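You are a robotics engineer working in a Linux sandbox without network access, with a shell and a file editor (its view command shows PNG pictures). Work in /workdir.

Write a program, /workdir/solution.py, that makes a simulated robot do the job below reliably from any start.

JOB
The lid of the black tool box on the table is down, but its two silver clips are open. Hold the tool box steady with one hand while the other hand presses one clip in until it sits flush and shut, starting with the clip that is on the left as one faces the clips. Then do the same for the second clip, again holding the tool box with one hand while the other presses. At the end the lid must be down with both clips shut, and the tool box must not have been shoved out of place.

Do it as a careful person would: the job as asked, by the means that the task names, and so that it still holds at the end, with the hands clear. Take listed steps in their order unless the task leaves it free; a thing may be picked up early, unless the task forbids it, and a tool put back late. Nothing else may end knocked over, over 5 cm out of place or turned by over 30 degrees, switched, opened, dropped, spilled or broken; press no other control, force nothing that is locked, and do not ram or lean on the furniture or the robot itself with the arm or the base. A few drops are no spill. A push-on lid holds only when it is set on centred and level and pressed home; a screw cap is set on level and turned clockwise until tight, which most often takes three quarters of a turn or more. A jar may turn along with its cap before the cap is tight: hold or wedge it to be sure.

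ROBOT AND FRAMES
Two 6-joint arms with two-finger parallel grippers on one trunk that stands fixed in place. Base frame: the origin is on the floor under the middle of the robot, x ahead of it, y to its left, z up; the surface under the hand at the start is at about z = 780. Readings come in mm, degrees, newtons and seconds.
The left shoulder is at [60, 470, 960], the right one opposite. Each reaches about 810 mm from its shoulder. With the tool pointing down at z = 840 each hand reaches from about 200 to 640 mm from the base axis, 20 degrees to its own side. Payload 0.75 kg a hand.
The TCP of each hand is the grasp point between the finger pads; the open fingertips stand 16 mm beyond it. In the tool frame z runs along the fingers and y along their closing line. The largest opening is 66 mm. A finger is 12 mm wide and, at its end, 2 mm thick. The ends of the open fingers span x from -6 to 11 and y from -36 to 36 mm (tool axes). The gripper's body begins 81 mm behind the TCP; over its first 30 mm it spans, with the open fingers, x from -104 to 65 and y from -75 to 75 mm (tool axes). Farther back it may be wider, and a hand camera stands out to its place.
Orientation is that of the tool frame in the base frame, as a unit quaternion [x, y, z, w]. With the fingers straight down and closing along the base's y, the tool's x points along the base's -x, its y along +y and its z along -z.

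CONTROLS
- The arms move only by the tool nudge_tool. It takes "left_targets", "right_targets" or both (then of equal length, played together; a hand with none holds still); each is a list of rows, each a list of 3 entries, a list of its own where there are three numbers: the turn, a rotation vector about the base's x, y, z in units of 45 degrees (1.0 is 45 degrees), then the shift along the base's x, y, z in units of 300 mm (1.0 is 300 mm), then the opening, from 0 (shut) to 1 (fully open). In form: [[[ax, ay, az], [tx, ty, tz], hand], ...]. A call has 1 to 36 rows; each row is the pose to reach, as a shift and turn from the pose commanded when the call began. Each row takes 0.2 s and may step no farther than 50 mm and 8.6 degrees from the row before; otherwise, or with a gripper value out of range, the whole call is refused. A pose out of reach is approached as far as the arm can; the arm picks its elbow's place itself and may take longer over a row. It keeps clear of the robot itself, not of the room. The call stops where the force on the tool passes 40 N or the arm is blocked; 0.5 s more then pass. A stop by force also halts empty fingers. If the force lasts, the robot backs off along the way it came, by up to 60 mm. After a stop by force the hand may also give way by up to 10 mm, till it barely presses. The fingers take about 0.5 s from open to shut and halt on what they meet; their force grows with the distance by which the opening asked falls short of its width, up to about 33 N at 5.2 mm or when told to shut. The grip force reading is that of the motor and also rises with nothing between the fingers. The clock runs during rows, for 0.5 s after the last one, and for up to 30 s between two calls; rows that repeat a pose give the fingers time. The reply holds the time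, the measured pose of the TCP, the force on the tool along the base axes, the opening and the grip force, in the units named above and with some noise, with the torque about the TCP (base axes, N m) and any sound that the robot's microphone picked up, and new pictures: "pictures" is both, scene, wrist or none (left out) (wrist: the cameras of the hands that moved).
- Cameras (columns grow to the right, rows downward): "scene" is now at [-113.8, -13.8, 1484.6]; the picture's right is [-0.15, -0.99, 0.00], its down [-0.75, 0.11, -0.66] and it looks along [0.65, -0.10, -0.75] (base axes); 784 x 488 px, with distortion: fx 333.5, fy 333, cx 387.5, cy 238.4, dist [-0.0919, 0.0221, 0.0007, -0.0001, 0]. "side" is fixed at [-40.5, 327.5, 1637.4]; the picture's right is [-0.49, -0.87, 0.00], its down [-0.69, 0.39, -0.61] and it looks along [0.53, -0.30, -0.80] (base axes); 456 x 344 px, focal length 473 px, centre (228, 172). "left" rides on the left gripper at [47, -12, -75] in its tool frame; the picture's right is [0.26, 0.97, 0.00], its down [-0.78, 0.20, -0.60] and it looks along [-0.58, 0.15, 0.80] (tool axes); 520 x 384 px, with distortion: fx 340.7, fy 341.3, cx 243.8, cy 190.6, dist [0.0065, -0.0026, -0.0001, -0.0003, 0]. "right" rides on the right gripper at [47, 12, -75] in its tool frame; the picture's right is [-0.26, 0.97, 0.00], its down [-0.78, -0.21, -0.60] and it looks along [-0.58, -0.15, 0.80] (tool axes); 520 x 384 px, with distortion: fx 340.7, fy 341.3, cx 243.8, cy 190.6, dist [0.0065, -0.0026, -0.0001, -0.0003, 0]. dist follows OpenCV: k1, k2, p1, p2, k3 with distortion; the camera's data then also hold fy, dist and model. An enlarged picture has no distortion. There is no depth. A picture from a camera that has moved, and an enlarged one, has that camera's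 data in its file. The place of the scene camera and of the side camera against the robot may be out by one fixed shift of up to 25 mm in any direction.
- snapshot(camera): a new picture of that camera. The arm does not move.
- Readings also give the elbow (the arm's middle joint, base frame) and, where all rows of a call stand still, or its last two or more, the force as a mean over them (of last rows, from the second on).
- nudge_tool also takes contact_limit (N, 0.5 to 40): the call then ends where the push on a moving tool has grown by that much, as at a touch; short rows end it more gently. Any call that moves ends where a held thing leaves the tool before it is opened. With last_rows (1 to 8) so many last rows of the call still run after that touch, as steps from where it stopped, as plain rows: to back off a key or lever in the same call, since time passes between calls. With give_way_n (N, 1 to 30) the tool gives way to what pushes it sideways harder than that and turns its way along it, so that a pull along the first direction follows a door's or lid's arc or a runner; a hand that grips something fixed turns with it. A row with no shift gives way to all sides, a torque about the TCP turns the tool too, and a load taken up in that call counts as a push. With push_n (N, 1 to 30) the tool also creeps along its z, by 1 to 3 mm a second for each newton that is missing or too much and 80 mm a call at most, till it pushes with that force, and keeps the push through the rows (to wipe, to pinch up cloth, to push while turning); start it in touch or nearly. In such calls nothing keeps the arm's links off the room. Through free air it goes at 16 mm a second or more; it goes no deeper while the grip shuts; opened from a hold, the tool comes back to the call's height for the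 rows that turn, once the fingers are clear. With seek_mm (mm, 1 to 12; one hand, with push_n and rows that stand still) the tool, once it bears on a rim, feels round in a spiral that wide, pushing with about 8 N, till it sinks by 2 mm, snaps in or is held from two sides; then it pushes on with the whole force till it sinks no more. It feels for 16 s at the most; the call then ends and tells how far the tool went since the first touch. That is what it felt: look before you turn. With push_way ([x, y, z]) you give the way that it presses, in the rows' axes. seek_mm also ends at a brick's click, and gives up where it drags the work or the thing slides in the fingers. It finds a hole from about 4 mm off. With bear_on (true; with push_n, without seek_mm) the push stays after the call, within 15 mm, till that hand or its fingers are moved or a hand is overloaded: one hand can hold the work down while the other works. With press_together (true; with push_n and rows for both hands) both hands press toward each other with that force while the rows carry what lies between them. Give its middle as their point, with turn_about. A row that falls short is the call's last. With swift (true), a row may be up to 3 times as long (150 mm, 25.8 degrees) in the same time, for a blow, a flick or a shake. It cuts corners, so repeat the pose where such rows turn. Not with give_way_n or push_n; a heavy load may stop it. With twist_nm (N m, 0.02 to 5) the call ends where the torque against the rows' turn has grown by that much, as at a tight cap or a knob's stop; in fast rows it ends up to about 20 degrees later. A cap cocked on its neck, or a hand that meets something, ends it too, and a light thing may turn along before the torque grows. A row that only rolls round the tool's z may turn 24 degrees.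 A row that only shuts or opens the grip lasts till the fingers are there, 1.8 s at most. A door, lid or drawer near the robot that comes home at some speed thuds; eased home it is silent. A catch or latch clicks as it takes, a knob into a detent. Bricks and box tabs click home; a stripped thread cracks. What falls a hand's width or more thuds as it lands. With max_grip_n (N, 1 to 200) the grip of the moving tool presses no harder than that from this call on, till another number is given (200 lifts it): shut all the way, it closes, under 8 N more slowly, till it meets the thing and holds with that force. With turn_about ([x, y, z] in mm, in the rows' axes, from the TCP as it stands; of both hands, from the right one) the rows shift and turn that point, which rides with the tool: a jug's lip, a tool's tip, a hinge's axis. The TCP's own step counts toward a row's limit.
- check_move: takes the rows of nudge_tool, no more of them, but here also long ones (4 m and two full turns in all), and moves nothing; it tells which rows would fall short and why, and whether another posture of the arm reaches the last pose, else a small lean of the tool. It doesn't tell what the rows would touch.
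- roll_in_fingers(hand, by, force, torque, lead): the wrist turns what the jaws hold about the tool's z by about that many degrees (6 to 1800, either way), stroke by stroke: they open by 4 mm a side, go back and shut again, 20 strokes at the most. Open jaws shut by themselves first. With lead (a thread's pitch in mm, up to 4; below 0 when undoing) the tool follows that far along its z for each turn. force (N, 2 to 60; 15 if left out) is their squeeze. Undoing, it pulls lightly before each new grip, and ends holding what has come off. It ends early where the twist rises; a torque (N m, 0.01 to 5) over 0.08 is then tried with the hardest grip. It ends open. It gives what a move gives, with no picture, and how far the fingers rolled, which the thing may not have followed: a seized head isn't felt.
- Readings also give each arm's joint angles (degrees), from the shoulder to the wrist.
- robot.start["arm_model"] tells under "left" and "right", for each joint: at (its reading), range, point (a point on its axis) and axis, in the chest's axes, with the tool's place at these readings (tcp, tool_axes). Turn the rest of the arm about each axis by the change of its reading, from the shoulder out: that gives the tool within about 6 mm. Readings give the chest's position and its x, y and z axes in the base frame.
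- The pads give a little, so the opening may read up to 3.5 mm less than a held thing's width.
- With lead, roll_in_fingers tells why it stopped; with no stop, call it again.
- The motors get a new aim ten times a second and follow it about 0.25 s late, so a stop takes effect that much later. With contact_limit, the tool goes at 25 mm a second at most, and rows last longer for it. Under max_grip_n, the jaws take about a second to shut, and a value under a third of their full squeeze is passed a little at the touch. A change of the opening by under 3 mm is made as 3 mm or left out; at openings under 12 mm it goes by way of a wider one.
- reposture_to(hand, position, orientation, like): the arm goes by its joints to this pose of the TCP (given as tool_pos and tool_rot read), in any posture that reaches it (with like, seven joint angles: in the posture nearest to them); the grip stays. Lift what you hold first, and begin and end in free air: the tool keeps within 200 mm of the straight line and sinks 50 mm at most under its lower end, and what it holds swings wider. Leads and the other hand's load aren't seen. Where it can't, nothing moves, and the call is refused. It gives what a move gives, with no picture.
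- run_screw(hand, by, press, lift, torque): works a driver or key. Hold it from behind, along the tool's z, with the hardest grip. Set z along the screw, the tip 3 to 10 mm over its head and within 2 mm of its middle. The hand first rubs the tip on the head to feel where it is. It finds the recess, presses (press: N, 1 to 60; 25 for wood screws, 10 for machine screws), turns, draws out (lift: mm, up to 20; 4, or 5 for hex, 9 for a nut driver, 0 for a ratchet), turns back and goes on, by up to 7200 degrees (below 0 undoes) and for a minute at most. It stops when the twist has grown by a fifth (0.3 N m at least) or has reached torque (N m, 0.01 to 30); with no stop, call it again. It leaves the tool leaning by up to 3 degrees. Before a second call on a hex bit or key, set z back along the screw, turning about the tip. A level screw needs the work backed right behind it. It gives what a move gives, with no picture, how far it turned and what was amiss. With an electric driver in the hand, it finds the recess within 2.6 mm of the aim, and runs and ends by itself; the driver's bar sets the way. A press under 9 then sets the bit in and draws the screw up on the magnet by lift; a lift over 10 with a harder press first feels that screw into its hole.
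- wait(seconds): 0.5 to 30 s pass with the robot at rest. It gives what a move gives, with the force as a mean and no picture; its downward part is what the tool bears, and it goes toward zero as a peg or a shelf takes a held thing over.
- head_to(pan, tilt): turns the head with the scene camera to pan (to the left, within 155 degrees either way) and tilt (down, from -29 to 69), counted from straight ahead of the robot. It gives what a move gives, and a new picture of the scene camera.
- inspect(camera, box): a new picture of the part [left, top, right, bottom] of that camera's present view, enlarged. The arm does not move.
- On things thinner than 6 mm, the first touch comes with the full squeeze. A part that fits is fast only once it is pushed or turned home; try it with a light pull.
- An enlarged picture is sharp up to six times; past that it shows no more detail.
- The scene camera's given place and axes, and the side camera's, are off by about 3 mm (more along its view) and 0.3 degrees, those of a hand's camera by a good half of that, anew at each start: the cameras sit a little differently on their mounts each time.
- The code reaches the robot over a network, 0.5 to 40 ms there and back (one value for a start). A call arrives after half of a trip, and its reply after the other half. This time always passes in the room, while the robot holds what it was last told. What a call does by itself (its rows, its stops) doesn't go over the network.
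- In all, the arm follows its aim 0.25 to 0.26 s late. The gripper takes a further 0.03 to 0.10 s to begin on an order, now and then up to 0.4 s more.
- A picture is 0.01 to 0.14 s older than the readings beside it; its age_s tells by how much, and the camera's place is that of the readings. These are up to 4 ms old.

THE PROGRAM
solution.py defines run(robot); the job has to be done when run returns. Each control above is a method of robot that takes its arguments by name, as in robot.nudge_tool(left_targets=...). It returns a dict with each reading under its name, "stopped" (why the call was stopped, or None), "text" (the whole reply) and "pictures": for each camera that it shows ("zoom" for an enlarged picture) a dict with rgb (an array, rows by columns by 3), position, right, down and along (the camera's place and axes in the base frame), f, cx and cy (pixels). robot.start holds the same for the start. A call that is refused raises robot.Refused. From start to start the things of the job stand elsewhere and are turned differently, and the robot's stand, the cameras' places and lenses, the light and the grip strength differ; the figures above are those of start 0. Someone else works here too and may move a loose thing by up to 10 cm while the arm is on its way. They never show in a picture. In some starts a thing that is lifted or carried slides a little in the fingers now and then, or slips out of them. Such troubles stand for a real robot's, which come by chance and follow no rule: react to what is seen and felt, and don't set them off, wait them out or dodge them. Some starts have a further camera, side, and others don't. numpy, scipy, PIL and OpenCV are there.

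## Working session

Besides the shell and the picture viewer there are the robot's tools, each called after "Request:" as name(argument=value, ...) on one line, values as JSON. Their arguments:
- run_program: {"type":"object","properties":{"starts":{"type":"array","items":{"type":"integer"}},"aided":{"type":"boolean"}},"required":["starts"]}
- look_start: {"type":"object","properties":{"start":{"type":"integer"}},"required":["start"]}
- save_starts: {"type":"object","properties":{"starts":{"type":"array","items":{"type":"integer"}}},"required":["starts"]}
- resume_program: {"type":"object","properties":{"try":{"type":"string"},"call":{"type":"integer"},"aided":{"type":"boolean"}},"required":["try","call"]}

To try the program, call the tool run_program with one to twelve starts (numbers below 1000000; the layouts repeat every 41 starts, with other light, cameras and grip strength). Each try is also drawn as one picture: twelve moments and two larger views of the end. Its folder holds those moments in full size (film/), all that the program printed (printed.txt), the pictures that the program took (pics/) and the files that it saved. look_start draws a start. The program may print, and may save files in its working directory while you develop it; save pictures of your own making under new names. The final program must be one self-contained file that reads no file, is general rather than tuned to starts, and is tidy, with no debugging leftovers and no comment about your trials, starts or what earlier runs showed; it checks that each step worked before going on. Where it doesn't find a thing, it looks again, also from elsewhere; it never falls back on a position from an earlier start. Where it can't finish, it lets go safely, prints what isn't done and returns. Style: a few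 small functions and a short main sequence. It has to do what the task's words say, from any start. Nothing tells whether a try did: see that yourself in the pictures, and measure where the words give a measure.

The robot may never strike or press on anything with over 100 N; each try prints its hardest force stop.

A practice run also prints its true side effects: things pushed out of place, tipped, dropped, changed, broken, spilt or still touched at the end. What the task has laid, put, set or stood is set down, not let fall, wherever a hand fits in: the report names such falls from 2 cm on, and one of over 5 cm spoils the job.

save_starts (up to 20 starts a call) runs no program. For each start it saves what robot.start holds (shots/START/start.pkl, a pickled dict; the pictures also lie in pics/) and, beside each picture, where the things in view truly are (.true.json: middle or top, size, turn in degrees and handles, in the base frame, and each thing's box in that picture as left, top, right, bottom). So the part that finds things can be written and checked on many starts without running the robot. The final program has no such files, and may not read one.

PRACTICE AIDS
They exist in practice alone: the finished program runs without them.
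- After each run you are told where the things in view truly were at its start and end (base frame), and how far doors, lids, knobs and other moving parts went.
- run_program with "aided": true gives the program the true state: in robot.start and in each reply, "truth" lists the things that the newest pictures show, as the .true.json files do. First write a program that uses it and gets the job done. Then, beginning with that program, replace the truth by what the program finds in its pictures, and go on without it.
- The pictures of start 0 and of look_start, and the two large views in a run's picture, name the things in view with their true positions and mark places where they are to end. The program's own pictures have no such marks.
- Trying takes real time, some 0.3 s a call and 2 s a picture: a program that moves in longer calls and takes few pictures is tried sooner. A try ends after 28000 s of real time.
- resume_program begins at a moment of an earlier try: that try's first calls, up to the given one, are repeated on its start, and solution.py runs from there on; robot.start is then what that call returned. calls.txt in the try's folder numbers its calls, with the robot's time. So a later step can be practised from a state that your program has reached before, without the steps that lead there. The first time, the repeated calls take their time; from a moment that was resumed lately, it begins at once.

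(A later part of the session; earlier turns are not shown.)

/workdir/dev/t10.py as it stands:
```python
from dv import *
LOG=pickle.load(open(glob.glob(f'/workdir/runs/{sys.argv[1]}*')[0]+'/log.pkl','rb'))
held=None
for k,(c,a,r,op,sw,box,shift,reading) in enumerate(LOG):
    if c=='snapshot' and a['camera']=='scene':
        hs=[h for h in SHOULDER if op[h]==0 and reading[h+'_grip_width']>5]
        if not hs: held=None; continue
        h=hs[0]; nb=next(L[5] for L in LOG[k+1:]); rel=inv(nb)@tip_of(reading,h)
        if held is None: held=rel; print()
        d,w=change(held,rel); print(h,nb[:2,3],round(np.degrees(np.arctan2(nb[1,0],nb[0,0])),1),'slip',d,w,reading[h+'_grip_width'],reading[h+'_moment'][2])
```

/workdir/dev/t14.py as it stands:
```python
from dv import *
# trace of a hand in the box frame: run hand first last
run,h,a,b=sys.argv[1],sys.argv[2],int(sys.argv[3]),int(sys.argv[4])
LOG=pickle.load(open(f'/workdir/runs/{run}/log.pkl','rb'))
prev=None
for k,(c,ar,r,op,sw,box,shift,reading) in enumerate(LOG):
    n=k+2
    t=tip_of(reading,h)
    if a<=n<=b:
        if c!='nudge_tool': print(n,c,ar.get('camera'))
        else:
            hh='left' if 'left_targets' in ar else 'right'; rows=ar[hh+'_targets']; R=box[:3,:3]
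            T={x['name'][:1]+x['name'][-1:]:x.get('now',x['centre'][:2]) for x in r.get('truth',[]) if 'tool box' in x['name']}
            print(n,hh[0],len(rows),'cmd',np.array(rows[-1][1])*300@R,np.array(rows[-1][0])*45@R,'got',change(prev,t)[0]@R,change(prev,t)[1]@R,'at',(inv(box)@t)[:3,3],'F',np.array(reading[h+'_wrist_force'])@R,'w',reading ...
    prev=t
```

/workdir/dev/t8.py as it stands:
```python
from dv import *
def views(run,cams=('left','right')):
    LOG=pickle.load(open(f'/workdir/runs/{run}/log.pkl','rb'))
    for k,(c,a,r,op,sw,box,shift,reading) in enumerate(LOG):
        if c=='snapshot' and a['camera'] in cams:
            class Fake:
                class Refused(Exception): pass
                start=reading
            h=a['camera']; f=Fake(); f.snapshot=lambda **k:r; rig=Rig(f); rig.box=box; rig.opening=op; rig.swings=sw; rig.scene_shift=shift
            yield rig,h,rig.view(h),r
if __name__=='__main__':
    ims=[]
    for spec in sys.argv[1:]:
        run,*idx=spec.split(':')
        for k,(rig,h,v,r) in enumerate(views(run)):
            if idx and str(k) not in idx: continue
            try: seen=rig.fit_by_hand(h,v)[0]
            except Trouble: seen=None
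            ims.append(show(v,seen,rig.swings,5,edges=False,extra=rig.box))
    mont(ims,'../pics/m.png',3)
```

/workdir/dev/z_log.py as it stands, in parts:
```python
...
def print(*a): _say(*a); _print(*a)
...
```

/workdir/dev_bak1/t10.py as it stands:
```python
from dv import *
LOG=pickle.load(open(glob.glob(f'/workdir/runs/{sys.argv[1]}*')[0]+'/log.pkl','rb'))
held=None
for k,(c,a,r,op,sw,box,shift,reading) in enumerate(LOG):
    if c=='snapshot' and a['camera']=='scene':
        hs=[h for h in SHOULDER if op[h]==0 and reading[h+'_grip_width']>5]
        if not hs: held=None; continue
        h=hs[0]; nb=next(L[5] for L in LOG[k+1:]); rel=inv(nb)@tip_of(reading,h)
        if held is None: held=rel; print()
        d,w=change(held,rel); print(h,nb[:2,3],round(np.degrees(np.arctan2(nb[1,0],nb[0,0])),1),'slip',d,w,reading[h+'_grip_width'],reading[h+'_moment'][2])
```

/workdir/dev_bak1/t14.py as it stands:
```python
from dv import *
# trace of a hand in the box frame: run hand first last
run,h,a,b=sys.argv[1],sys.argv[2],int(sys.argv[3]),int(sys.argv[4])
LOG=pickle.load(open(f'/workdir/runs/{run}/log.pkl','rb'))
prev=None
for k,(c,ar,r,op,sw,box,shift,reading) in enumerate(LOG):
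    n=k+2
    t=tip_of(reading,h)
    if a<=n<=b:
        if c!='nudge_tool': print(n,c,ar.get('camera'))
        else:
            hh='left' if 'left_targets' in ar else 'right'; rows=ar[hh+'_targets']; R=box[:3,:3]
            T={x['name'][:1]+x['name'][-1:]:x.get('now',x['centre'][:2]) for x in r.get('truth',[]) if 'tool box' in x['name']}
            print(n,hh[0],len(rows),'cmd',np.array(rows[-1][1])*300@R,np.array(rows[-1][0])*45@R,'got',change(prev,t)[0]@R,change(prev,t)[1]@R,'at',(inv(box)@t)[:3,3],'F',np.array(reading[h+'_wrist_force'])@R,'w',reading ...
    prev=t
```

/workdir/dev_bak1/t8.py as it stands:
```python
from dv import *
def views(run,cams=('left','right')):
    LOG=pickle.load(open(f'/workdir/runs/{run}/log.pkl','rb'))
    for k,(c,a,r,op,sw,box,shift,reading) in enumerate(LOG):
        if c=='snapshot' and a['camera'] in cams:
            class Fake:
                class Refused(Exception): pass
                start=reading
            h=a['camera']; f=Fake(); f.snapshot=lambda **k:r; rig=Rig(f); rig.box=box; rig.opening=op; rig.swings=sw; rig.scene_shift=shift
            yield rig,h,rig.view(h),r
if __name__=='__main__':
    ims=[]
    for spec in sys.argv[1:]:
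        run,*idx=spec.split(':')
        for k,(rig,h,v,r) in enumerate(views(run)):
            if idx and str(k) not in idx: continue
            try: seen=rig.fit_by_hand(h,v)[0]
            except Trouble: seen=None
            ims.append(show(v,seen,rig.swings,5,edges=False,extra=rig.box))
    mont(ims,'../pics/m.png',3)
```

Request:
run_program(starts=[0,3,5,7,8,9,10,12], aided=true)

```text
start 0: the program ran to its end; ended at 175 s after 112 calls; force stops 0; side effects: none; picture: runs/015_start0/film.png
truly, at the start (base frame, mm): tool box middle [452.0, 33.0, 842.0], turned 170.0 degrees; left tool box hook middle [602.0, 125.0, 870.0], turned to 90.0 degrees (shut 0.0, open 90.0); right tool box hook middle [341.0, 169.0, 870.0], turned to 90.0 degrees (shut 0.0, open 90.0); tool box lid middle [453.0, 39.0, 946.0], turned to -0.0 degrees (shut 0.0, open 105.0)
truly, at the end (base frame, mm): tool box middle [454.0, 35.0, 842.0], turned 170.0 degrees; left tool box hook middle [591.0, 128.0, 900.0], turned to 1.0 degrees (shut 0.0, open 90.0); right tool box hook middle [357.0, 168.0, 900.0], turned to 0.1 degrees (shut 0.0, open 90.0)
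truly, parts that move: left tool box hook turns from 0 (shut) to 90 (open) degrees: 90 at the start, -0 to 90 on the way, 1 at the end; right tool box hook turns from 0 (shut) to 90 (open) degrees: 90 at the start, -0 to 90 on the way, 0.1 at the end; tool box lid turns from 0 (shut) to 105 (open) degrees: -0 at the start, -0 to -0 on the way, -0 at the end
Both clips are shut and the box is in its place.

start 3: the program ran to its end; ended at 453 s after 335 calls; force stops 0; side effects: none; picture: runs/015_start3/film.png
truly, at the start (base frame, mm): tool box middle [453.0, -44.0, 842.0], turned 106.0 degrees; left tool box hook middle [600.0, -139.0, 870.0], turned to 90.0 degrees (shut 0.0, open 90.0); right tool box hook middle [527.0, 115.0, 870.0], turned to 90.0 degrees (shut 0.0, open 90.0); tool box lid middle [458.0, -43.0, 946.0], turned to -0.0 degrees (shut 0.0, open 105.0)
truly, at the end (base frame, mm): tool box middle [454.0, -49.0, 842.0], turned 106.0 degrees; left tool box hook middle [598.0, -130.0, 900.0], turned to 0.7 degrees (shut 0.0, open 90.0); right tool box hook middle [532.0, 97.0, 900.0], turned to 0.2 degrees (shut 0.0, open 90.0)
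truly, parts that move: left tool box hook turns from 0 (shut) to 90 (open) degrees: 90 at the start, 0 to 90 on the way, 0.7 at the end; right tool box hook turns from 0 (shut) to 90 (open) degrees: 90 at the start, -0 to 90 on the way, 0.2 at the end; tool box lid turns from 0 (shut) to 105 (open) degrees: -0 at the start, -0 to -0 on the way, -0 at the end
shutting the left clip: the clip is out of reach
Both clips are shut and the box is in its place.

start 5: the program ran to its end; ended at 185 s after 113 calls; force stops 0; side effects: none; picture: runs/015_start5/film.png
truly, at the start (base frame, mm): tool box middle [461.0, -73.0, 842.0], turned -176.0 degrees; left tool box hook middle [585.0, 51.0, 870.0], turned to 90.0 degrees (shut 0.0, open 90.0); right tool box hook middle [322.0, 34.0, 870.0], turned to 90.0 degrees (shut 0.0, open 90.0); tool box lid middle [461.0, -67.0, 946.0], turned to -0.0 degrees (shut 0.0, open 105.0)
truly, at the end (base frame, mm): tool box middle [464.0, -74.0, 842.0], turned -177.0 degrees; left tool box hook middle [577.0, 47.0, 900.0], turned to 0.3 degrees (shut 0.0, open 90.0); right tool box hook middle [340.0, 35.0, 900.0], turned to 0.1 degrees (shut 0.0, open 90.0)
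truly, parts that move: left tool box hook turns from 0 (shut) to 90 (open) degrees: 90 at the start, -0 to 90 on the way, 0.3 at the end; right tool box hook turns from 0 (shut) to 90 (open) degrees: 90 at the start, -0 to 90 on the way, 0.1 at the end; tool box lid turns from 0 (shut) to 105 (open) degrees: -0 at the start, -0 to -0 on the way, -0 at the end
Both clips are shut and the box is in its place.

start 7: the program ran to its end; ended at 309 s after 197 calls; force stops 0; side effects: none; picture: runs/015_start7/film.png
truly, at the start (base frame, mm): tool box middle [490.0, -76.0, 842.0], turned -14.0 degrees; left tool box hook middle [334.0, -155.0, 870.0], turned to 90.0 degrees (shut 0.0, open 90.0); right tool box hook middle [589.0, -220.0, 870.0], turned to 90.0 degrees (shut 0.0, open 90.0); tool box lid middle [489.0, -81.0, 946.0], turned to -0.0 degrees (shut 0.0, open 105.0)
truly, at the end (base frame, mm): tool box middle [493.0, -78.0, 842.0], turned -14.0 degrees; left tool box hook middle [350.0, -161.0, 900.0], turned to 0.3 degrees (shut 0.0, open 90.0); right tool box hook middle [580.0, -218.0, 900.0], turned to 0.1 degrees (shut 0.0, open 90.0)
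truly, parts that move: left tool box hook turns from 0 (shut) to 90 (open) degrees: 90 at the start, -0 to 90 on the way, 0.3 at the end; right tool box hook turns from 0 (shut) to 90 (open) degrees: 90 at the start, -0 to 90 on the way, 0.1 at the end; tool box lid turns from 0 (shut) to 105 (open) degrees: -0 at the start, -0 to -0 on the way, -0 at the end
shutting the left clip: the clip does not go home
Both clips are shut and the box is in its place.

start 8: the program ran to its end; ended at 344 s after 215 calls; force stops 0; side effects: none; picture: runs/015_start8/film.png
truly, at the start (base frame, mm): tool box middle [408.0, 153.0, 842.0], turned 72.0 degrees; left tool box hook middle [477.0, -8.0, 870.0], turned to 90.0 degrees (shut 0.0, open 90.0); right tool box hook middle [558.0, 243.0, 870.0], turned to 90.0 degrees (shut 0.0, open 90.0); tool box lid middle [413.0, 151.0, 946.0], turned to -0.0 degrees (shut 0.0, open 105.0)
truly, at the end (base frame, mm): tool box middle [408.0, 153.0, 842.0], turned 73.0 degrees; left tool box hook middle [484.0, 6.0, 900.0], turned to 0.5 degrees (shut 0.0, open 90.0); right tool box hook middle [553.0, 233.0, 900.0], turned to 0.2 degrees (shut 0.0, open 90.0); swing handle middle [596.0, -560.0, 1167.0], turned to 38.0 degrees (shut 0.0, open 50.0); tool box lid middle [413.0, 151.0, 946.0], turned to -0.0 degrees (shut 0.0, open 105.0)
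truly, parts that move: left tool box hook turns from 0 (shut) to 90 (open) degrees: 90 at the start, -0 to 90 on the way, 0.5 at the end; right tool box hook turns from 0 (shut) to 90 (open) degrees: 90 at the start, -0 to 90 on the way, 0.2 at the end; tool box lid turns from 0 (shut) to 105 (open) degrees: -0 at the start, -0 to -0 on the way, -0 at the end; swing handle turns from 0 (shut) to 50 (open) degrees: 38 at the start, 38 to 38 on the way, 38 at the end
shutting the left clip: the clip is not in sight
Both clips are shut and the box is in its place.

start 9: the program ran to its end; ended at 318 s after 217 calls; force stops 0; side effects: none; picture: runs/015_start9/film.png
truly, at the start (base frame, mm): tool box middle [493.0, -121.0, 842.0], turned 114.0 degrees; left tool box hook middle [651.0, -195.0, 870.0], turned to 90.0 degrees (shut 0.0, open 90.0); right tool box hook middle [545.0, 46.0, 870.0], turned to 90.0 degrees (shut 0.0, open 90.0); tool box lid middle [498.0, -118.0, 946.0], turned to -0.0 degrees (shut 0.0, open 105.0)
truly, at the end (base frame, mm): tool box middle [495.0, -123.0, 842.0], turned 116.0 degrees; left tool box hook middle [650.0, -180.0, 900.0], turned to 0.4 degrees (shut 0.0, open 90.0); right tool box hook middle [548.0, 34.0, 900.0], turned to 0.1 degrees (shut 0.0, open 90.0)
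truly, parts that move: left tool box hook turns from 0 (shut) to 90 (open) degrees: 90 at the start, -0 to 90 on the way, 0.4 at the end; right tool box hook turns from 0 (shut) to 90 (open) degrees: 90 at the start, -0 to 90 on the way, 0.1 at the end; tool box lid turns from 0 (shut) to 105 (open) degrees: -0 at the start, -0 to -0 on the way, -0 at the end; swing handle turns from 0 (shut) to 50 (open) degrees: 38 at the start, 38 to 38 on the way, 38 at the end
Both clips are shut and the box is in its place.

start 10: the program ran to its end; ended at 326 s after 239 calls; force stops 0; side effects: none; picture: runs/015_start10/film.png
truly, at the start (base frame, mm): tool box middle [447.0, 287.0, 842.0], turned 25.0 degrees; left tool box hook middle [377.0, 127.0, 870.0], turned to 90.0 degrees (shut 0.0, open 90.0); right tool box hook middle [615.0, 240.0, 870.0], turned to 90.0 degrees (shut 0.0, open 90.0); tool box lid middle [449.0, 282.0, 946.0], turned to -0.0 degrees (shut 0.0, open 105.0)
truly, at the end (base frame, mm): tool box middle [450.0, 282.0, 842.0], turned 25.0 degrees; left tool box hook middle [390.0, 128.0, 900.0], turned to 0.6 degrees (shut 0.0, open 90.0); right tool box hook middle [606.0, 227.0, 900.0], turned to 0.2 degrees (shut 0.0, open 90.0); tool box lid middle [453.0, 278.0, 946.0], turned to -0.0 degrees (shut 0.0, open 105.0); swing handle middle [646.0, -510.0, 1167.0], turned to 38.0 degrees (shut 0.0, open 50.0)
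truly, parts that move: left tool box hook turns from 0 (shut) to 90 (open) degrees: 90 at the start, -0 to 90 on the way, 0.6 at the end; right tool box hook turns from 0 (shut) to 90 (open) degrees: 90 at the start, -0 to 90 on the way, 0.2 at the end; tool box lid turns from 0 (shut) to 105 (open) degrees: -0 at the start, -0 to -0 on the way, -0 at the end; swing handle turns from 0 (shut) to 50 (open) degrees: 38 at the start, 38 to 38 on the way, 38 at the end
Both clips are shut and the box is in its place.

start 12: the program ran to its end; ended at 185 s after 107 calls; force stops 0; side effects: none; picture: runs/015_start12/film.png
truly, at the start (base frame, mm): tool box middle [463.0, -33.0, 842.0], turned -137.0 degrees; left tool box hook middle [482.0, 142.0, 870.0], turned to 90.0 degrees (shut 0.0, open 90.0); right tool box hook middle [288.0, -38.0, 870.0], turned to 90.0 degrees (shut 0.0, open 90.0); tool box lid middle [460.0, -29.0, 946.0], turned to -0.0 degrees (shut 0.0, open 105.0)
truly, at the end (base frame, mm): tool box middle [464.0, -32.0, 842.0], turned -137.0 degrees; left tool box hook middle [473.0, 133.0, 900.0], turned to 0.3 degrees (shut 0.0, open 90.0); right tool box hook middle [299.0, -28.0, 900.0], turned to 0.1 degrees (shut 0.0, open 90.0)
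truly, parts that move: left tool box hook turns from 0 (shut) to 90 (open) degrees: 90 at the start, -0 to 90 on the way, 0.3 at the end; right tool box hook turns from 0 (shut) to 90 (open) degrees: 90 at the start, -0 to 90 on the way, 0.1 at the end; tool box lid turns from 0 (shut) to 105 (open) degrees: -0 at the start, -0 to -0 on the way, -0 at the end
Both clips are shut and the box is in its place.
```

```bash
cd /workdir/dev; cat > sm.py <<'E'
import sys,re,glob
for run in sys.argv[1:]:
    print('==',run); L=open(f'/workdir/runs/{run}/full.txt').read().split('\n'); out=[]; surveyed=0
    for i,l in enumerate(L):
        if l.startswith('fit_by'):
            if i+2<len(L) and L[i+1].startswith('read_s') and L[i+2].startswith('fit_by') and L[i+2].split()[1]==l.split()[1]: continue
            t=re.sub(r'\s+',' ',l[7:]); 
            if L[i+1].startswith('read_s'):
                w=L[i+1].split(); m=re.findall(r'-?[\d.]+',L[i+1]); t+=f' SW {w[1]} {w[2]} true {90-float(m[-3]):.0f},{90-float(m[-2]):.0f}' if len(m)>5 else f' SW {w[1]} {w[2]}'
            out.append(t); surveyed+=1
        elif l.startswith('locate'):
            m=[float(x) for x in re.findall(r'-?[\d.]+',l)]
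            if surveyed==1 and len(m)>7: out[-1]+=f' resid {m[1]-m[5]:.0f} {m[2]-m[6]:.0f} {m[3]-m[7]:.1f} sh {m[4]}'; surveyed+=1
        elif l and not l.startswith(('read_s','hold_b','Both')): out.append(re.sub(r'\s+',' ',l))
    print('\n'.join(out))
E
python3 sm.py 015_start{0,3,5,7,8,9,10,12}
```

```text
== 015_start0
#13 left 0.49 [ 3.1 11.8 5.6] [ 1.7 -3.3 -1.5] resid 2 -2 0.5 sh 0.62
#30 left 0.58 [-12.9 -2.8 -12.4] [ 3.1 -1.4 -2.5] SW 0.0 0.62 true 0,0
press left c63 z[-5.2 7.5 -4.1] x[ 8.5 5. -1.6] r504
#58 left 0.53 [-14.4 0.3 -8.8] [ 4.5 -0.9 -3. ] SW 90.0 0.56 true 89,0
#80 left 0.51 [-20.6 0.4 -10.5] [ 1.9 -2. -3.2] SW 0.0 0.59 true 89,0
press left c43 z[-2.3 8.8 -4.1] x[ 9.7 1.8 -1.6] r273
#103 left 0.52 [-17.7 -0.4 -9.8] [ 2.2 -2. -3.2] SW 90.0 0.53 true 89,90
== 015_start3
#14 right 0.48 [ 8.1 19.5 -1.5] [ 0.6 1.2 -4.2] resid 31 8 -0.1 sh 0.64
plan_s [451.2 -16.9 72.9] [-34.6 20. -33. ]
#21 right 0.56 [-25. -11. 4.2] [ 0.6 0.2 -2.9]
take_h right [ 6.8 -2. -7. ] [-25.8 -5.1 2.1] 10.9
shutting the left clip: the clip is out of reach
plan_s [445.8 -36.9 72.9] [-40. 0. -33.]
#85 right 0.65 [-30. -5.4 3.3] [-0.3 0.7 -3.3]
take_h right [ 6.8 1. -7.2] [-29.1 -1. 3.3] 11.1
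#128 right 0.44 [-24.4 -5.6 -3.5] [-3.2 0.9 -0.2] SW 0.0 0.46 true 0,0
press right c73 z[ 7.7 4.9 -4.1] x[-1.4 -4.9 -8.6] r548
#149 right 0.40 [-21.9 -6.4 -5. ] [-3.1 0.9 0. ] SW 91.5 0.32 true 90,0
plan_s [485.8 -36.9 111.9] [0. 0. 6.]
#166 left 0.68 [-30.7 -2.6 4.2] [-1.6 1.7 1.5]
take_h left [-6.8 -2. -7. ] [-31.6 -2.4 11. ] 11.5
#268 left 0.50 [-22.4 1.1 9. ] [-1.1 -1. 0.2] SW 0.0 0.60 true 90,0
press left c79 z[-8. 4.5 -4.1] x[ 1.6 -4.9 -8.6] r551
#293 left 0.46 [-22.1 -0.4 9.2] [-1. -1.7 0.4] SW 90.0 0.48 true 90,90
#305 left 0.68 [-30.5 -5.8 2.5] [-1.1 1.5 1. ]
take_h left [-7.7 -0.9 -6.4] [-25.3 -7.8 6.5] 11.1
== 015_start5
#13 right 0.67 [ -3.1 -16.5 -0.9] [-1.1 -1.2 -2.2] resid 3 6 0.0 sh 0.64
#30 left 0.53 [ -5.4 -12.8 0.9] [-0.7 0.1 -3.4] SW 0.0 0.56 true 0,0
press left c41 z[-3.5 8.8 -3.1] x[ 1.1 -2.9 -9.5] r496
#61 left 0.53 [ -4.4 -15.8 1.4] [ 0.4 0.8 -2.9] SW 90.0 0.57 true 90,0
#81 left 0.57 [-3.3 -9.6 2.8] [-1.6 0.2 -2.2] SW 0.0 0.59 true 90,0
press left c30 z[-1.3 9. -4.1] x[ 9.8 0.7 -1.6] r302
#104 left 0.56 [ 1.4 -10.4 3. ] [-1.3 0.2 -2.6] SW 90.0 0.55 true 90,90
== 015_start7
#13 right 0.56 [ 6.8 -5.9 0.3] [-0.5 1. -1.3] resid -2 -11 -0.5 sh 0.56
#29 right 0.66 [-1.9 6.9 4.2] [1.8 1.4 1.2] SW 1.5 0.68 true 0,0
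press right c50 z[-3.1 8.1 -5. ] x[-9.5 -2.7 1.5] r290
#49 right 0.67 [-1.2 7.4 3.8] [1.6 1.5 1.2] SW 4.5 0.67 true 3,0
press right c50 z[-3.1 8.1 -5. ] x[-9.5 -2.7 1.5] r290
#72 right 0.68 [-1.3 6.4 4. ] [1.8 1.5 1.1] SW 7.5 0.67 true 8,0
press right c50 z[-3.1 8.1 -5. ] x[-9.5 -2.7 1.5] r290
#94 right 0.68 [2. 5.8 3.8] [1.5 1.5 1.6] SW 7.5 0.66 true 8,0
shutting the left clip: the clip does not go home
#116 right 0.67 [-0.6 9.7 5.3] [2.1 1.2 1.5] SW 7.5 0.69 true 8,0
press right c49 z[-1. 8.6 -5. ] x[-8.9 1.4 4.3] r256
#137 right 0.61 [0.1 9.8 4.9] [1.9 1.3 1.5] SW 90.0 0.60 true 90,0
#160 right 0.64 [-1.6 11.3 0.7] [0.9 1.2 1.6] SW 0.0 0.63 true 90,0
press right c45 z[ 0. 8.7 -5. ] x[-8.7 2.5 4.3] r499
#187 right 0.67 [-3.1 9.6 0.9] [0.9 1.4 1.5] SW 90.0 0.67 true 90,90
== 015_start8
#12 left 0.59 [-5.4 10.8 -1.8] [ 1.1 -0.8 -0.8] resid -1 -4 -179.9 sh 0.52
#27 left 0.33 [5.8 0.9 3. ] [-0.5 -1.6 -1.3] SW 82.5 0.13 true 0,0
shutting the left clip: the clip is not in sight
#47 right 0.37 [ -6.2 7.1 -12.3] [-4.7 -0.5 1.4] SW 0.0 0.44 true 0,0
press right c60 z[ 7.7 4.9 -4.1] x[-1.4 -4.9 -8.6] r555
#76 right 0.41 [ -7.1 12.1 -11.6] [-4.6 -0.5 1.3] SW 91.5 0.42 true 90,0
plan_s [389. 159.8 93.3] [-17.3 10. 21. ]
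#90 left 0.74 [3.5 6.6 4.1] [ 0. -0.3 -2. ]
take_h left [-6.8 0. -7.3] [3.4 5. 2.2] 10.1
#133 left 0.47 [6.6 5.5 1.7] [-0.8 -1.4 -1.9] SW 0.0 0.66 true 90,0
press left c93 z[-8. 4.5 -4.1] x[ 1.6 -4.9 -8.6] r555
#160 left 0.47 [4.7 0.2 2.7] [-0.6 -1.1 -1.5] SW 90.0 0.61 true 90,90
#175 left 0.76 [4.2 2. 0.2] [-0.4 -0.8 -1.7]
take_h left [-6.8 0. -7.3] [ 4.2 2.9 -1.6] 10.9
== 015_start9
#14 right 0.61 [ 0.1 -13.3 3.3] [-0.7 -0.2 0.9] resid -1 2 -0.4 sh 0.63
plan_s [ 432.5 -118.5 77.6] [-60. 0. -36.]
#22 right 0.51 [ 3.6 -3.9 2.4] [-0.1 -0.9 1.1]
take_h right [ 6.8 -1. -7.2] [ 4.9 -4. 2.8] 10.7
#80 right 0.42 [4.2 0.3 1.4] [ 0.7 -0.5 1.1] SW 0.0 0.53 true 0,0
press right c96 z[ 7.7 4.9 -4.1] x[-1.4 -4.9 -8.6] r566
#107 right 0.37 [4.2 5.3 3.6] [ 1.2 -1.7 1.3] SW 88.5 0.43 true 90,0
plan_s [ 492.5 -118.5 116.6] [0. 0. 3.]
#122 right 0.72 [ 2.4 -3.4 -0.4] [-0.4 -2. 1.3]
take_h right [ 6.8 -2. -7. ] [ 5. -0.1 -0.3] 11.5
#181 left 0.42 [12.2 2.8 6.3] [-1.8 2.6 2.3] SW 0.0 0.53 true 90,0
press left c75 z[-8. 4.5 -4.1] x[ 1.6 -4.9 -8.6] r558
#207 left 0.46 [12.8 0.8 7.2] [-1.7 2.5 2.3] SW 90.0 0.56 true 90,90
== 015_start10
#12 left 0.50 [14.8 -0.1 -7.3] [ 0.3 -1.3 -2.6] resid 4 -3 0.5 sh 0.59
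#25 right 0.46 [-15.9 7.4 -8.9] [-1.7 -2.9 2. ] SW 0.0 0.55 true 0,0
press right c23 z[ 3.8 8.3 -4.1] x[-9.3 3.4 -1.6] r490
#51 right 0.46 [-15.1 6.8 -6.5] [-2.9 -3.3 2.3] SW 90.0 0.51 true 90,0
plan_s [450.4 223. -13.6] [ 0. -60. -39.]
#65 left 0.61 [-3. 0.3 3.7] [ 0.5 0.9 -2.4]
take_h left [ 5.9 0. -8.1] [-1.6 0.1 0.9] 9.6
#141 right 0.55 [-16.1 14.3 -8.2] [-2.9 -2.3 1.1] SW 0.0 0.60 true 90,0
press right c60 z[ 1.5 9.4 -3.1] x[-0.5 -3. -9.5] r537
#173 right 0.50 [-17.9 12.2 -7.6] [-3.8 -1.8 1.1] SW 90.0 0.50 true 90,90
#190 left 0.64 [-8.5 2.5 2.7] [ 1.6 -0.2 -2.3]
take_h left [ 6.8 1. -7.2] [-3.3 -1.6 3.1] 10.8
== 015_start12
#13 right 0.73 [ 2.8 -0.1 2.5] [ 0.7 -0.6 -2. ] resid -6 1 0.1 sh 0.67
#28 left 0.57 [ 3.2 5.4 -2.2] [ 1.3 -0.4 1. ] SW 0.0 0.63 true 0,0
press left c23 z[ 6.5 5.7 -5. ] x[ 7.6 -4.8 4.3] r437
#52 left 0.55 [ 3.2 5. -3.3] [ 1. -0.1 1.4] SW 90.0 0.59 true 90,0
#73 left 0.51 [ -0.9 9.8 -10.1] [ 2.7 0.2 -0.8] SW 0.0 0.47 true 90,0
press left c60 z[ 4.7 7.8 -4.1] x[ 1. -5. -8.6] r344
#96 left 0.51 [ 2.7 2. -8.2] [4. 1.7 0.9] SW 90.0 0.53 true 90,90
```

```bash
cd /workdir/dev; python3 t14.py 015_start7 right 29 46 | cut -c1-170; python3 t10.py 015_start3 | cut -c1-100 | head -60; python3 t8.py 015_start3:0 015_start7:0:1:3 015_start8:0:1
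```

```text
29 snapshot right
30 r 3 cmd [0. 0. 0.] [0. 0. 0.] got [-1.4 -0.3 -1.6] [-0.2  0.3 -0.1] at [-147.8 -170.5  136.9] F [-0.7 -0.3  5.3] w 0.0  [90.0, 90.0]
31 r 8 cmd [  0.3  31.7 -66.3] [ 2.8 -0.2  2.7] got [ -4.1  27.9 -67.2] [2.5 0.4 2.5] at [-151.9 -142.6   69.7] F [-8.1 -7.4  6.6] w 0.0  [90.0, 90.0]
32 r 2 cmd [ 1.2  8.2 -8.8] [-0.1  0.1 -0.1] got [ 1.4  8.6 -9.2] [0. 0. 0.] at [-150.5 -133.9   60.5] F [-7.5 -6.9  6.6] w 0.0  [90.0, 90.0]
33 r 1 cmd [-0.2 11.5  0.4] [-0.1  0.1 -0.1] got [-0.6 11.   1.2] [0.2 0.1 0.1] at [-151.1 -122.9   61.6] F [-7.8 -7.   6.1] w 0.0  [90.0, 90.0]
34 r 2 cmd [ 0.3 13.5 -0.7] [-0.3 -0.  -0.3] got [-0.5 14.2 -1.7] [-0.5 -0.1 -0.3] at [-151.5 -108.7   59.9] F [-8.9 -8.8  6.2] w 0.0  [90.0, 90.0]
35 r 2 cmd [ 5.8  0.6 20.9] [ 1.5 -1.6 -0.3] got [3.3 0.5 8.6] [-0.2 -0.1 -0.3] at [-148.3 -108.2   68.5] F [-4.4 -2.4 -9.1] w 0.0  [90.0, 90.0]
36 r 2 cmd [-16.5  -3.5   0.4] [-0.1  0.8  0.6] got [-9.1 -1.7  2.6] [0.4 0.1 0.2] at [-157.4 -109.9   71.1] F [  9.7   6.5 -10.4] w 0.0  [90.0, 90.0]
37 r 1 cmd [-10.6   0.5   3.8] [-0.   0.1  0.1] got [-11.6   0.4   5.6] [ 0.3  0.1 -0. ] at [-168.9 -109.5   76.7] F [ 10.7   6.3 -10.3] w 0.0  [86.6, 90.0]
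38 r 1 cmd [-3.7  0.2  6.6] [-0.4 -0.   0.1] got [-4.2  1.3  7.4] [-0.2 -0.   0.2] at [-173.1 -108.3   84.1] F [ 10.3   6.9 -10.1] w 0.0  [86.6, 90.0]
39 r 1 cmd [-0.5 -1.1  7.5] [-0.1 -0.  -0. ] got [-1.8 -0.9  5.9] [-0.4  0.1  0.3] at [-175.  -109.2   90. ] F [ 4.5  3.3 -9.1] w 0.0  [86.6, 90.0]
40 r 2 cmd [ 8.5  2.2 11.7] [ 0.8 -0.8 -0.6] got [4.6 0.5 8.8] [ 0.2 -0.5 -0.5] at [-170.4 -108.7   98.8] F [ -3.   -0.6 -10. ] w 0.0  [86.6, 90.0]
41 r 1 cmd [ 1.4 -0.7  8.5] [0.  0.3 0.1] got [ 2.  -0.2  8.8] [-0.   0.1 -0.1] at [-168.3 -108.9  107.6] F [-2.1  0.1 -9.7] w 0.0  [86.6, 90.0]
42 r 1 cmd [ 4.1 -0.5 10.9] [0.1 0.3 0.2] got [ 4.6 -0.2  9.4] [-0.   0.6  0.1] at [-163.7 -109.2  117. ] F [ -3.    0.2 -10.3] w 0.0  [86.6, 90.0]
43 r 2 cmd [ 9.3 -0.2 13.2] [ 0.1 -0.3  0.1] got [ 8.5  0.1 12.2] [ 0.2 -0.2  0.2] at [-155.2 -109.   129.2] F [ -2.6   0.2 -10.5] w 0.0  [86.7, 90.0]
44 r 10 cmd [0. 0. 0.] [0. 0. 0.] got [33.3  0.7 11.8] [ 1.2 -1.4 -0.1] at [-121.9 -108.3  141. ] F [-13.1  -5.6   2.3] w 0.0 P7.0 [86.7, 90.0]
45 r 2 cmd [-10.8  -9.9   9.7] [ 0.7 -1.1  0. ] got [-6.8 -7.1  0.8] [-0.1 -0.3  0.1] at [-128.7 -115.4  141.8] F [11.1  9.3 -6.6] w 0.0  [86.7, 90.0]
46 r 2 cmd [ -0. -20.  -0.] [ 0. -0.  0.] got [  0.2 -19.6   1.8] [ 0.2  0.  -0.2] at [-128.5 -135.1  143.6] F [10.5  9.6 -6.6] w 0.0  [86.7, 90.0]

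right [488.9 -32.4] 105.5 slip [0. 0. 0.] [0. 0. 0.] 10.9 0.3
right [451.6  -6.2] 92.9 slip [-6.3  1.1  4. ] [-0.5 -0.1 -6.8] 11.3 0.44
right [449.5 -13.1] 91.2 slip [-7.5 -0.2  5.6] [  0.8  -0.3 -14.4] 14.7 0.89
right [476.1 -16.3] 84.7 slip [-9.7  0.5  5.6] [ -0.    0.2 -11.2] 13.0 0.6
right [458.1 -20.2] 76.4 slip [-12.6   2.8   6.4] [ 1.2  0.2 -8.2] 12.0 0.88
right [457.6 -20.2] 76.3 slip [-12.5   2.3   6.4] [ 1.2  0.2 -8.1] 12.0 0.88
right [457.5 -20.3] 76.3 slip [-12.4   2.2   6.4] [ 1.2  0.2 -8.1] 12.0 0.88
right [457.4 -20.1] 76.3 slip [-12.5   2.1   6.4] [ 1.2  0.2 -8.1] 12.0 0.88
right [457.5 -20. ] 76.3 slip [-12.6   2.2   6.4] [ 1.2  0.2 -8.1] 12.0 0.88
right [457.4 -20.2] 76.3 slip [-12.5   2.1   6.4] [ 1.2  0.2 -8.1] 12.0 0.88
right [457.5 -20.2] 76.3 slip [-12.5   2.2   6.4] [ 1.2  0.2 -8.1] 12.0 0.88
right [457.5 -20.1] 76.3 slip [-12.5   2.1   6.4] [ 1.2  0.2 -8.1] 12.0 0.88
right [457.5 -20.1] 76.3 slip [-12.6   2.1   6.4] [ 1.2  0.2 -8.1] 12.0 0.88
right [457.4 -20.1] 76.3 slip [-12.5   2.1   6.4] [ 1.2  0.2 -8.1] 12.0 0.88
right [457.3 -20.3] 76.3 slip [-12.3   2.1   6.4] [ 1.2  0.2 -8.1] 12.0 0.88
right [457.3 -20.2] 76.3 slip [-12.4   2.    6.4] [ 1.2  0.2 -8.1] 12.0 0.88
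right [457.2 -20.2] 76.3 slip [-12.4   1.9   6.4] [ 1.2  0.2 -8.1] 12.0 0.88

right [454.5 -20.6] 76.3 slip [0. 0. 0.] [0. 0. 0.] 11.1 0.3
right [444.8 -31.9] 73.4 slip [-1.  -0.4  0.5] [ 0.6 -0.3 -5.5] 10.9 0.17
right [445.1 -38.4] 73.6 slip [-2.  -0.5 -0.6] [-0.2 -0.4 -1.6] 10.5 0.04

left [448.  -38.4] 73.4 slip [0. 0. 0.] [0. 0. 0.] 11.5 -0.03
left [489.  -47.3] 85.1 slip [ 5.2 -0.7 -3.7] [0.1 0.6 8.2] 12.2 -0.35
left [490.1 -38.7] 87.4 slip [ 8.3 -2.7 -4.6] [ 0.4  0.5 14.3] 14.7 -0.78
left [508.9 -41.9] 92.7 slip [ 9.9 -1.8 -5. ] [ 0.4  0.4 12. ] 13.9 -0.54
left [478.  -40.8] 104.0 slip [13.  -1.1 -5.9] [ 0.9 -0.2  6.4] 11.3 -0.45
left [500.6 -40.9] 110.0 slip [19.7 -5.1 -6.7] [0.5 0.5 7.1] 11.3 -0.4
left [497.  -25.9] 112.1 slip [20.  -1.2 -6.4] [-0.2 -0.4  4.9] 11.1 0.05
left [479.  -39.2] 109.0 slip [16.7  0.8 -5.9] [-0.6  0.1  2.4] 10.9 0.08
left [488.3 -45.3] 112.5 slip [20.1 -1.8 -6.9] [0.6 0.3 4.8] 10.9 0.13
left [489.1 -30.4] 112.0 slip [18.4 -0.9 -6.2] [-0.4  0.2 -1.4] 10.9 0.12
left [491.2 -34.1] 112.1 slip [17.5 -1.1 -6.1] [-0.1  0.2  0.1] 10.7 -0.02
left [490.  -35.3] 112.1 slip [17.8 -0.2 -6. ] [ 0.   0.1 -0. ] 10.7 0.03

left [486.3 -35.1] 112.1 slip [0. 0. 0.] [0. 0. 0.] 11.1 -0.03
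left [497.5 -27.2] 107.3 slip [-3.4  0.7  1.2] [-1.1  0.4 -5.9] 11.3 0.49
left [487.7 -37.8] 106.0 slip [-4.3  1.3  1.1] [ 0.2  0.2 -2.7] 10.7 0.01
```

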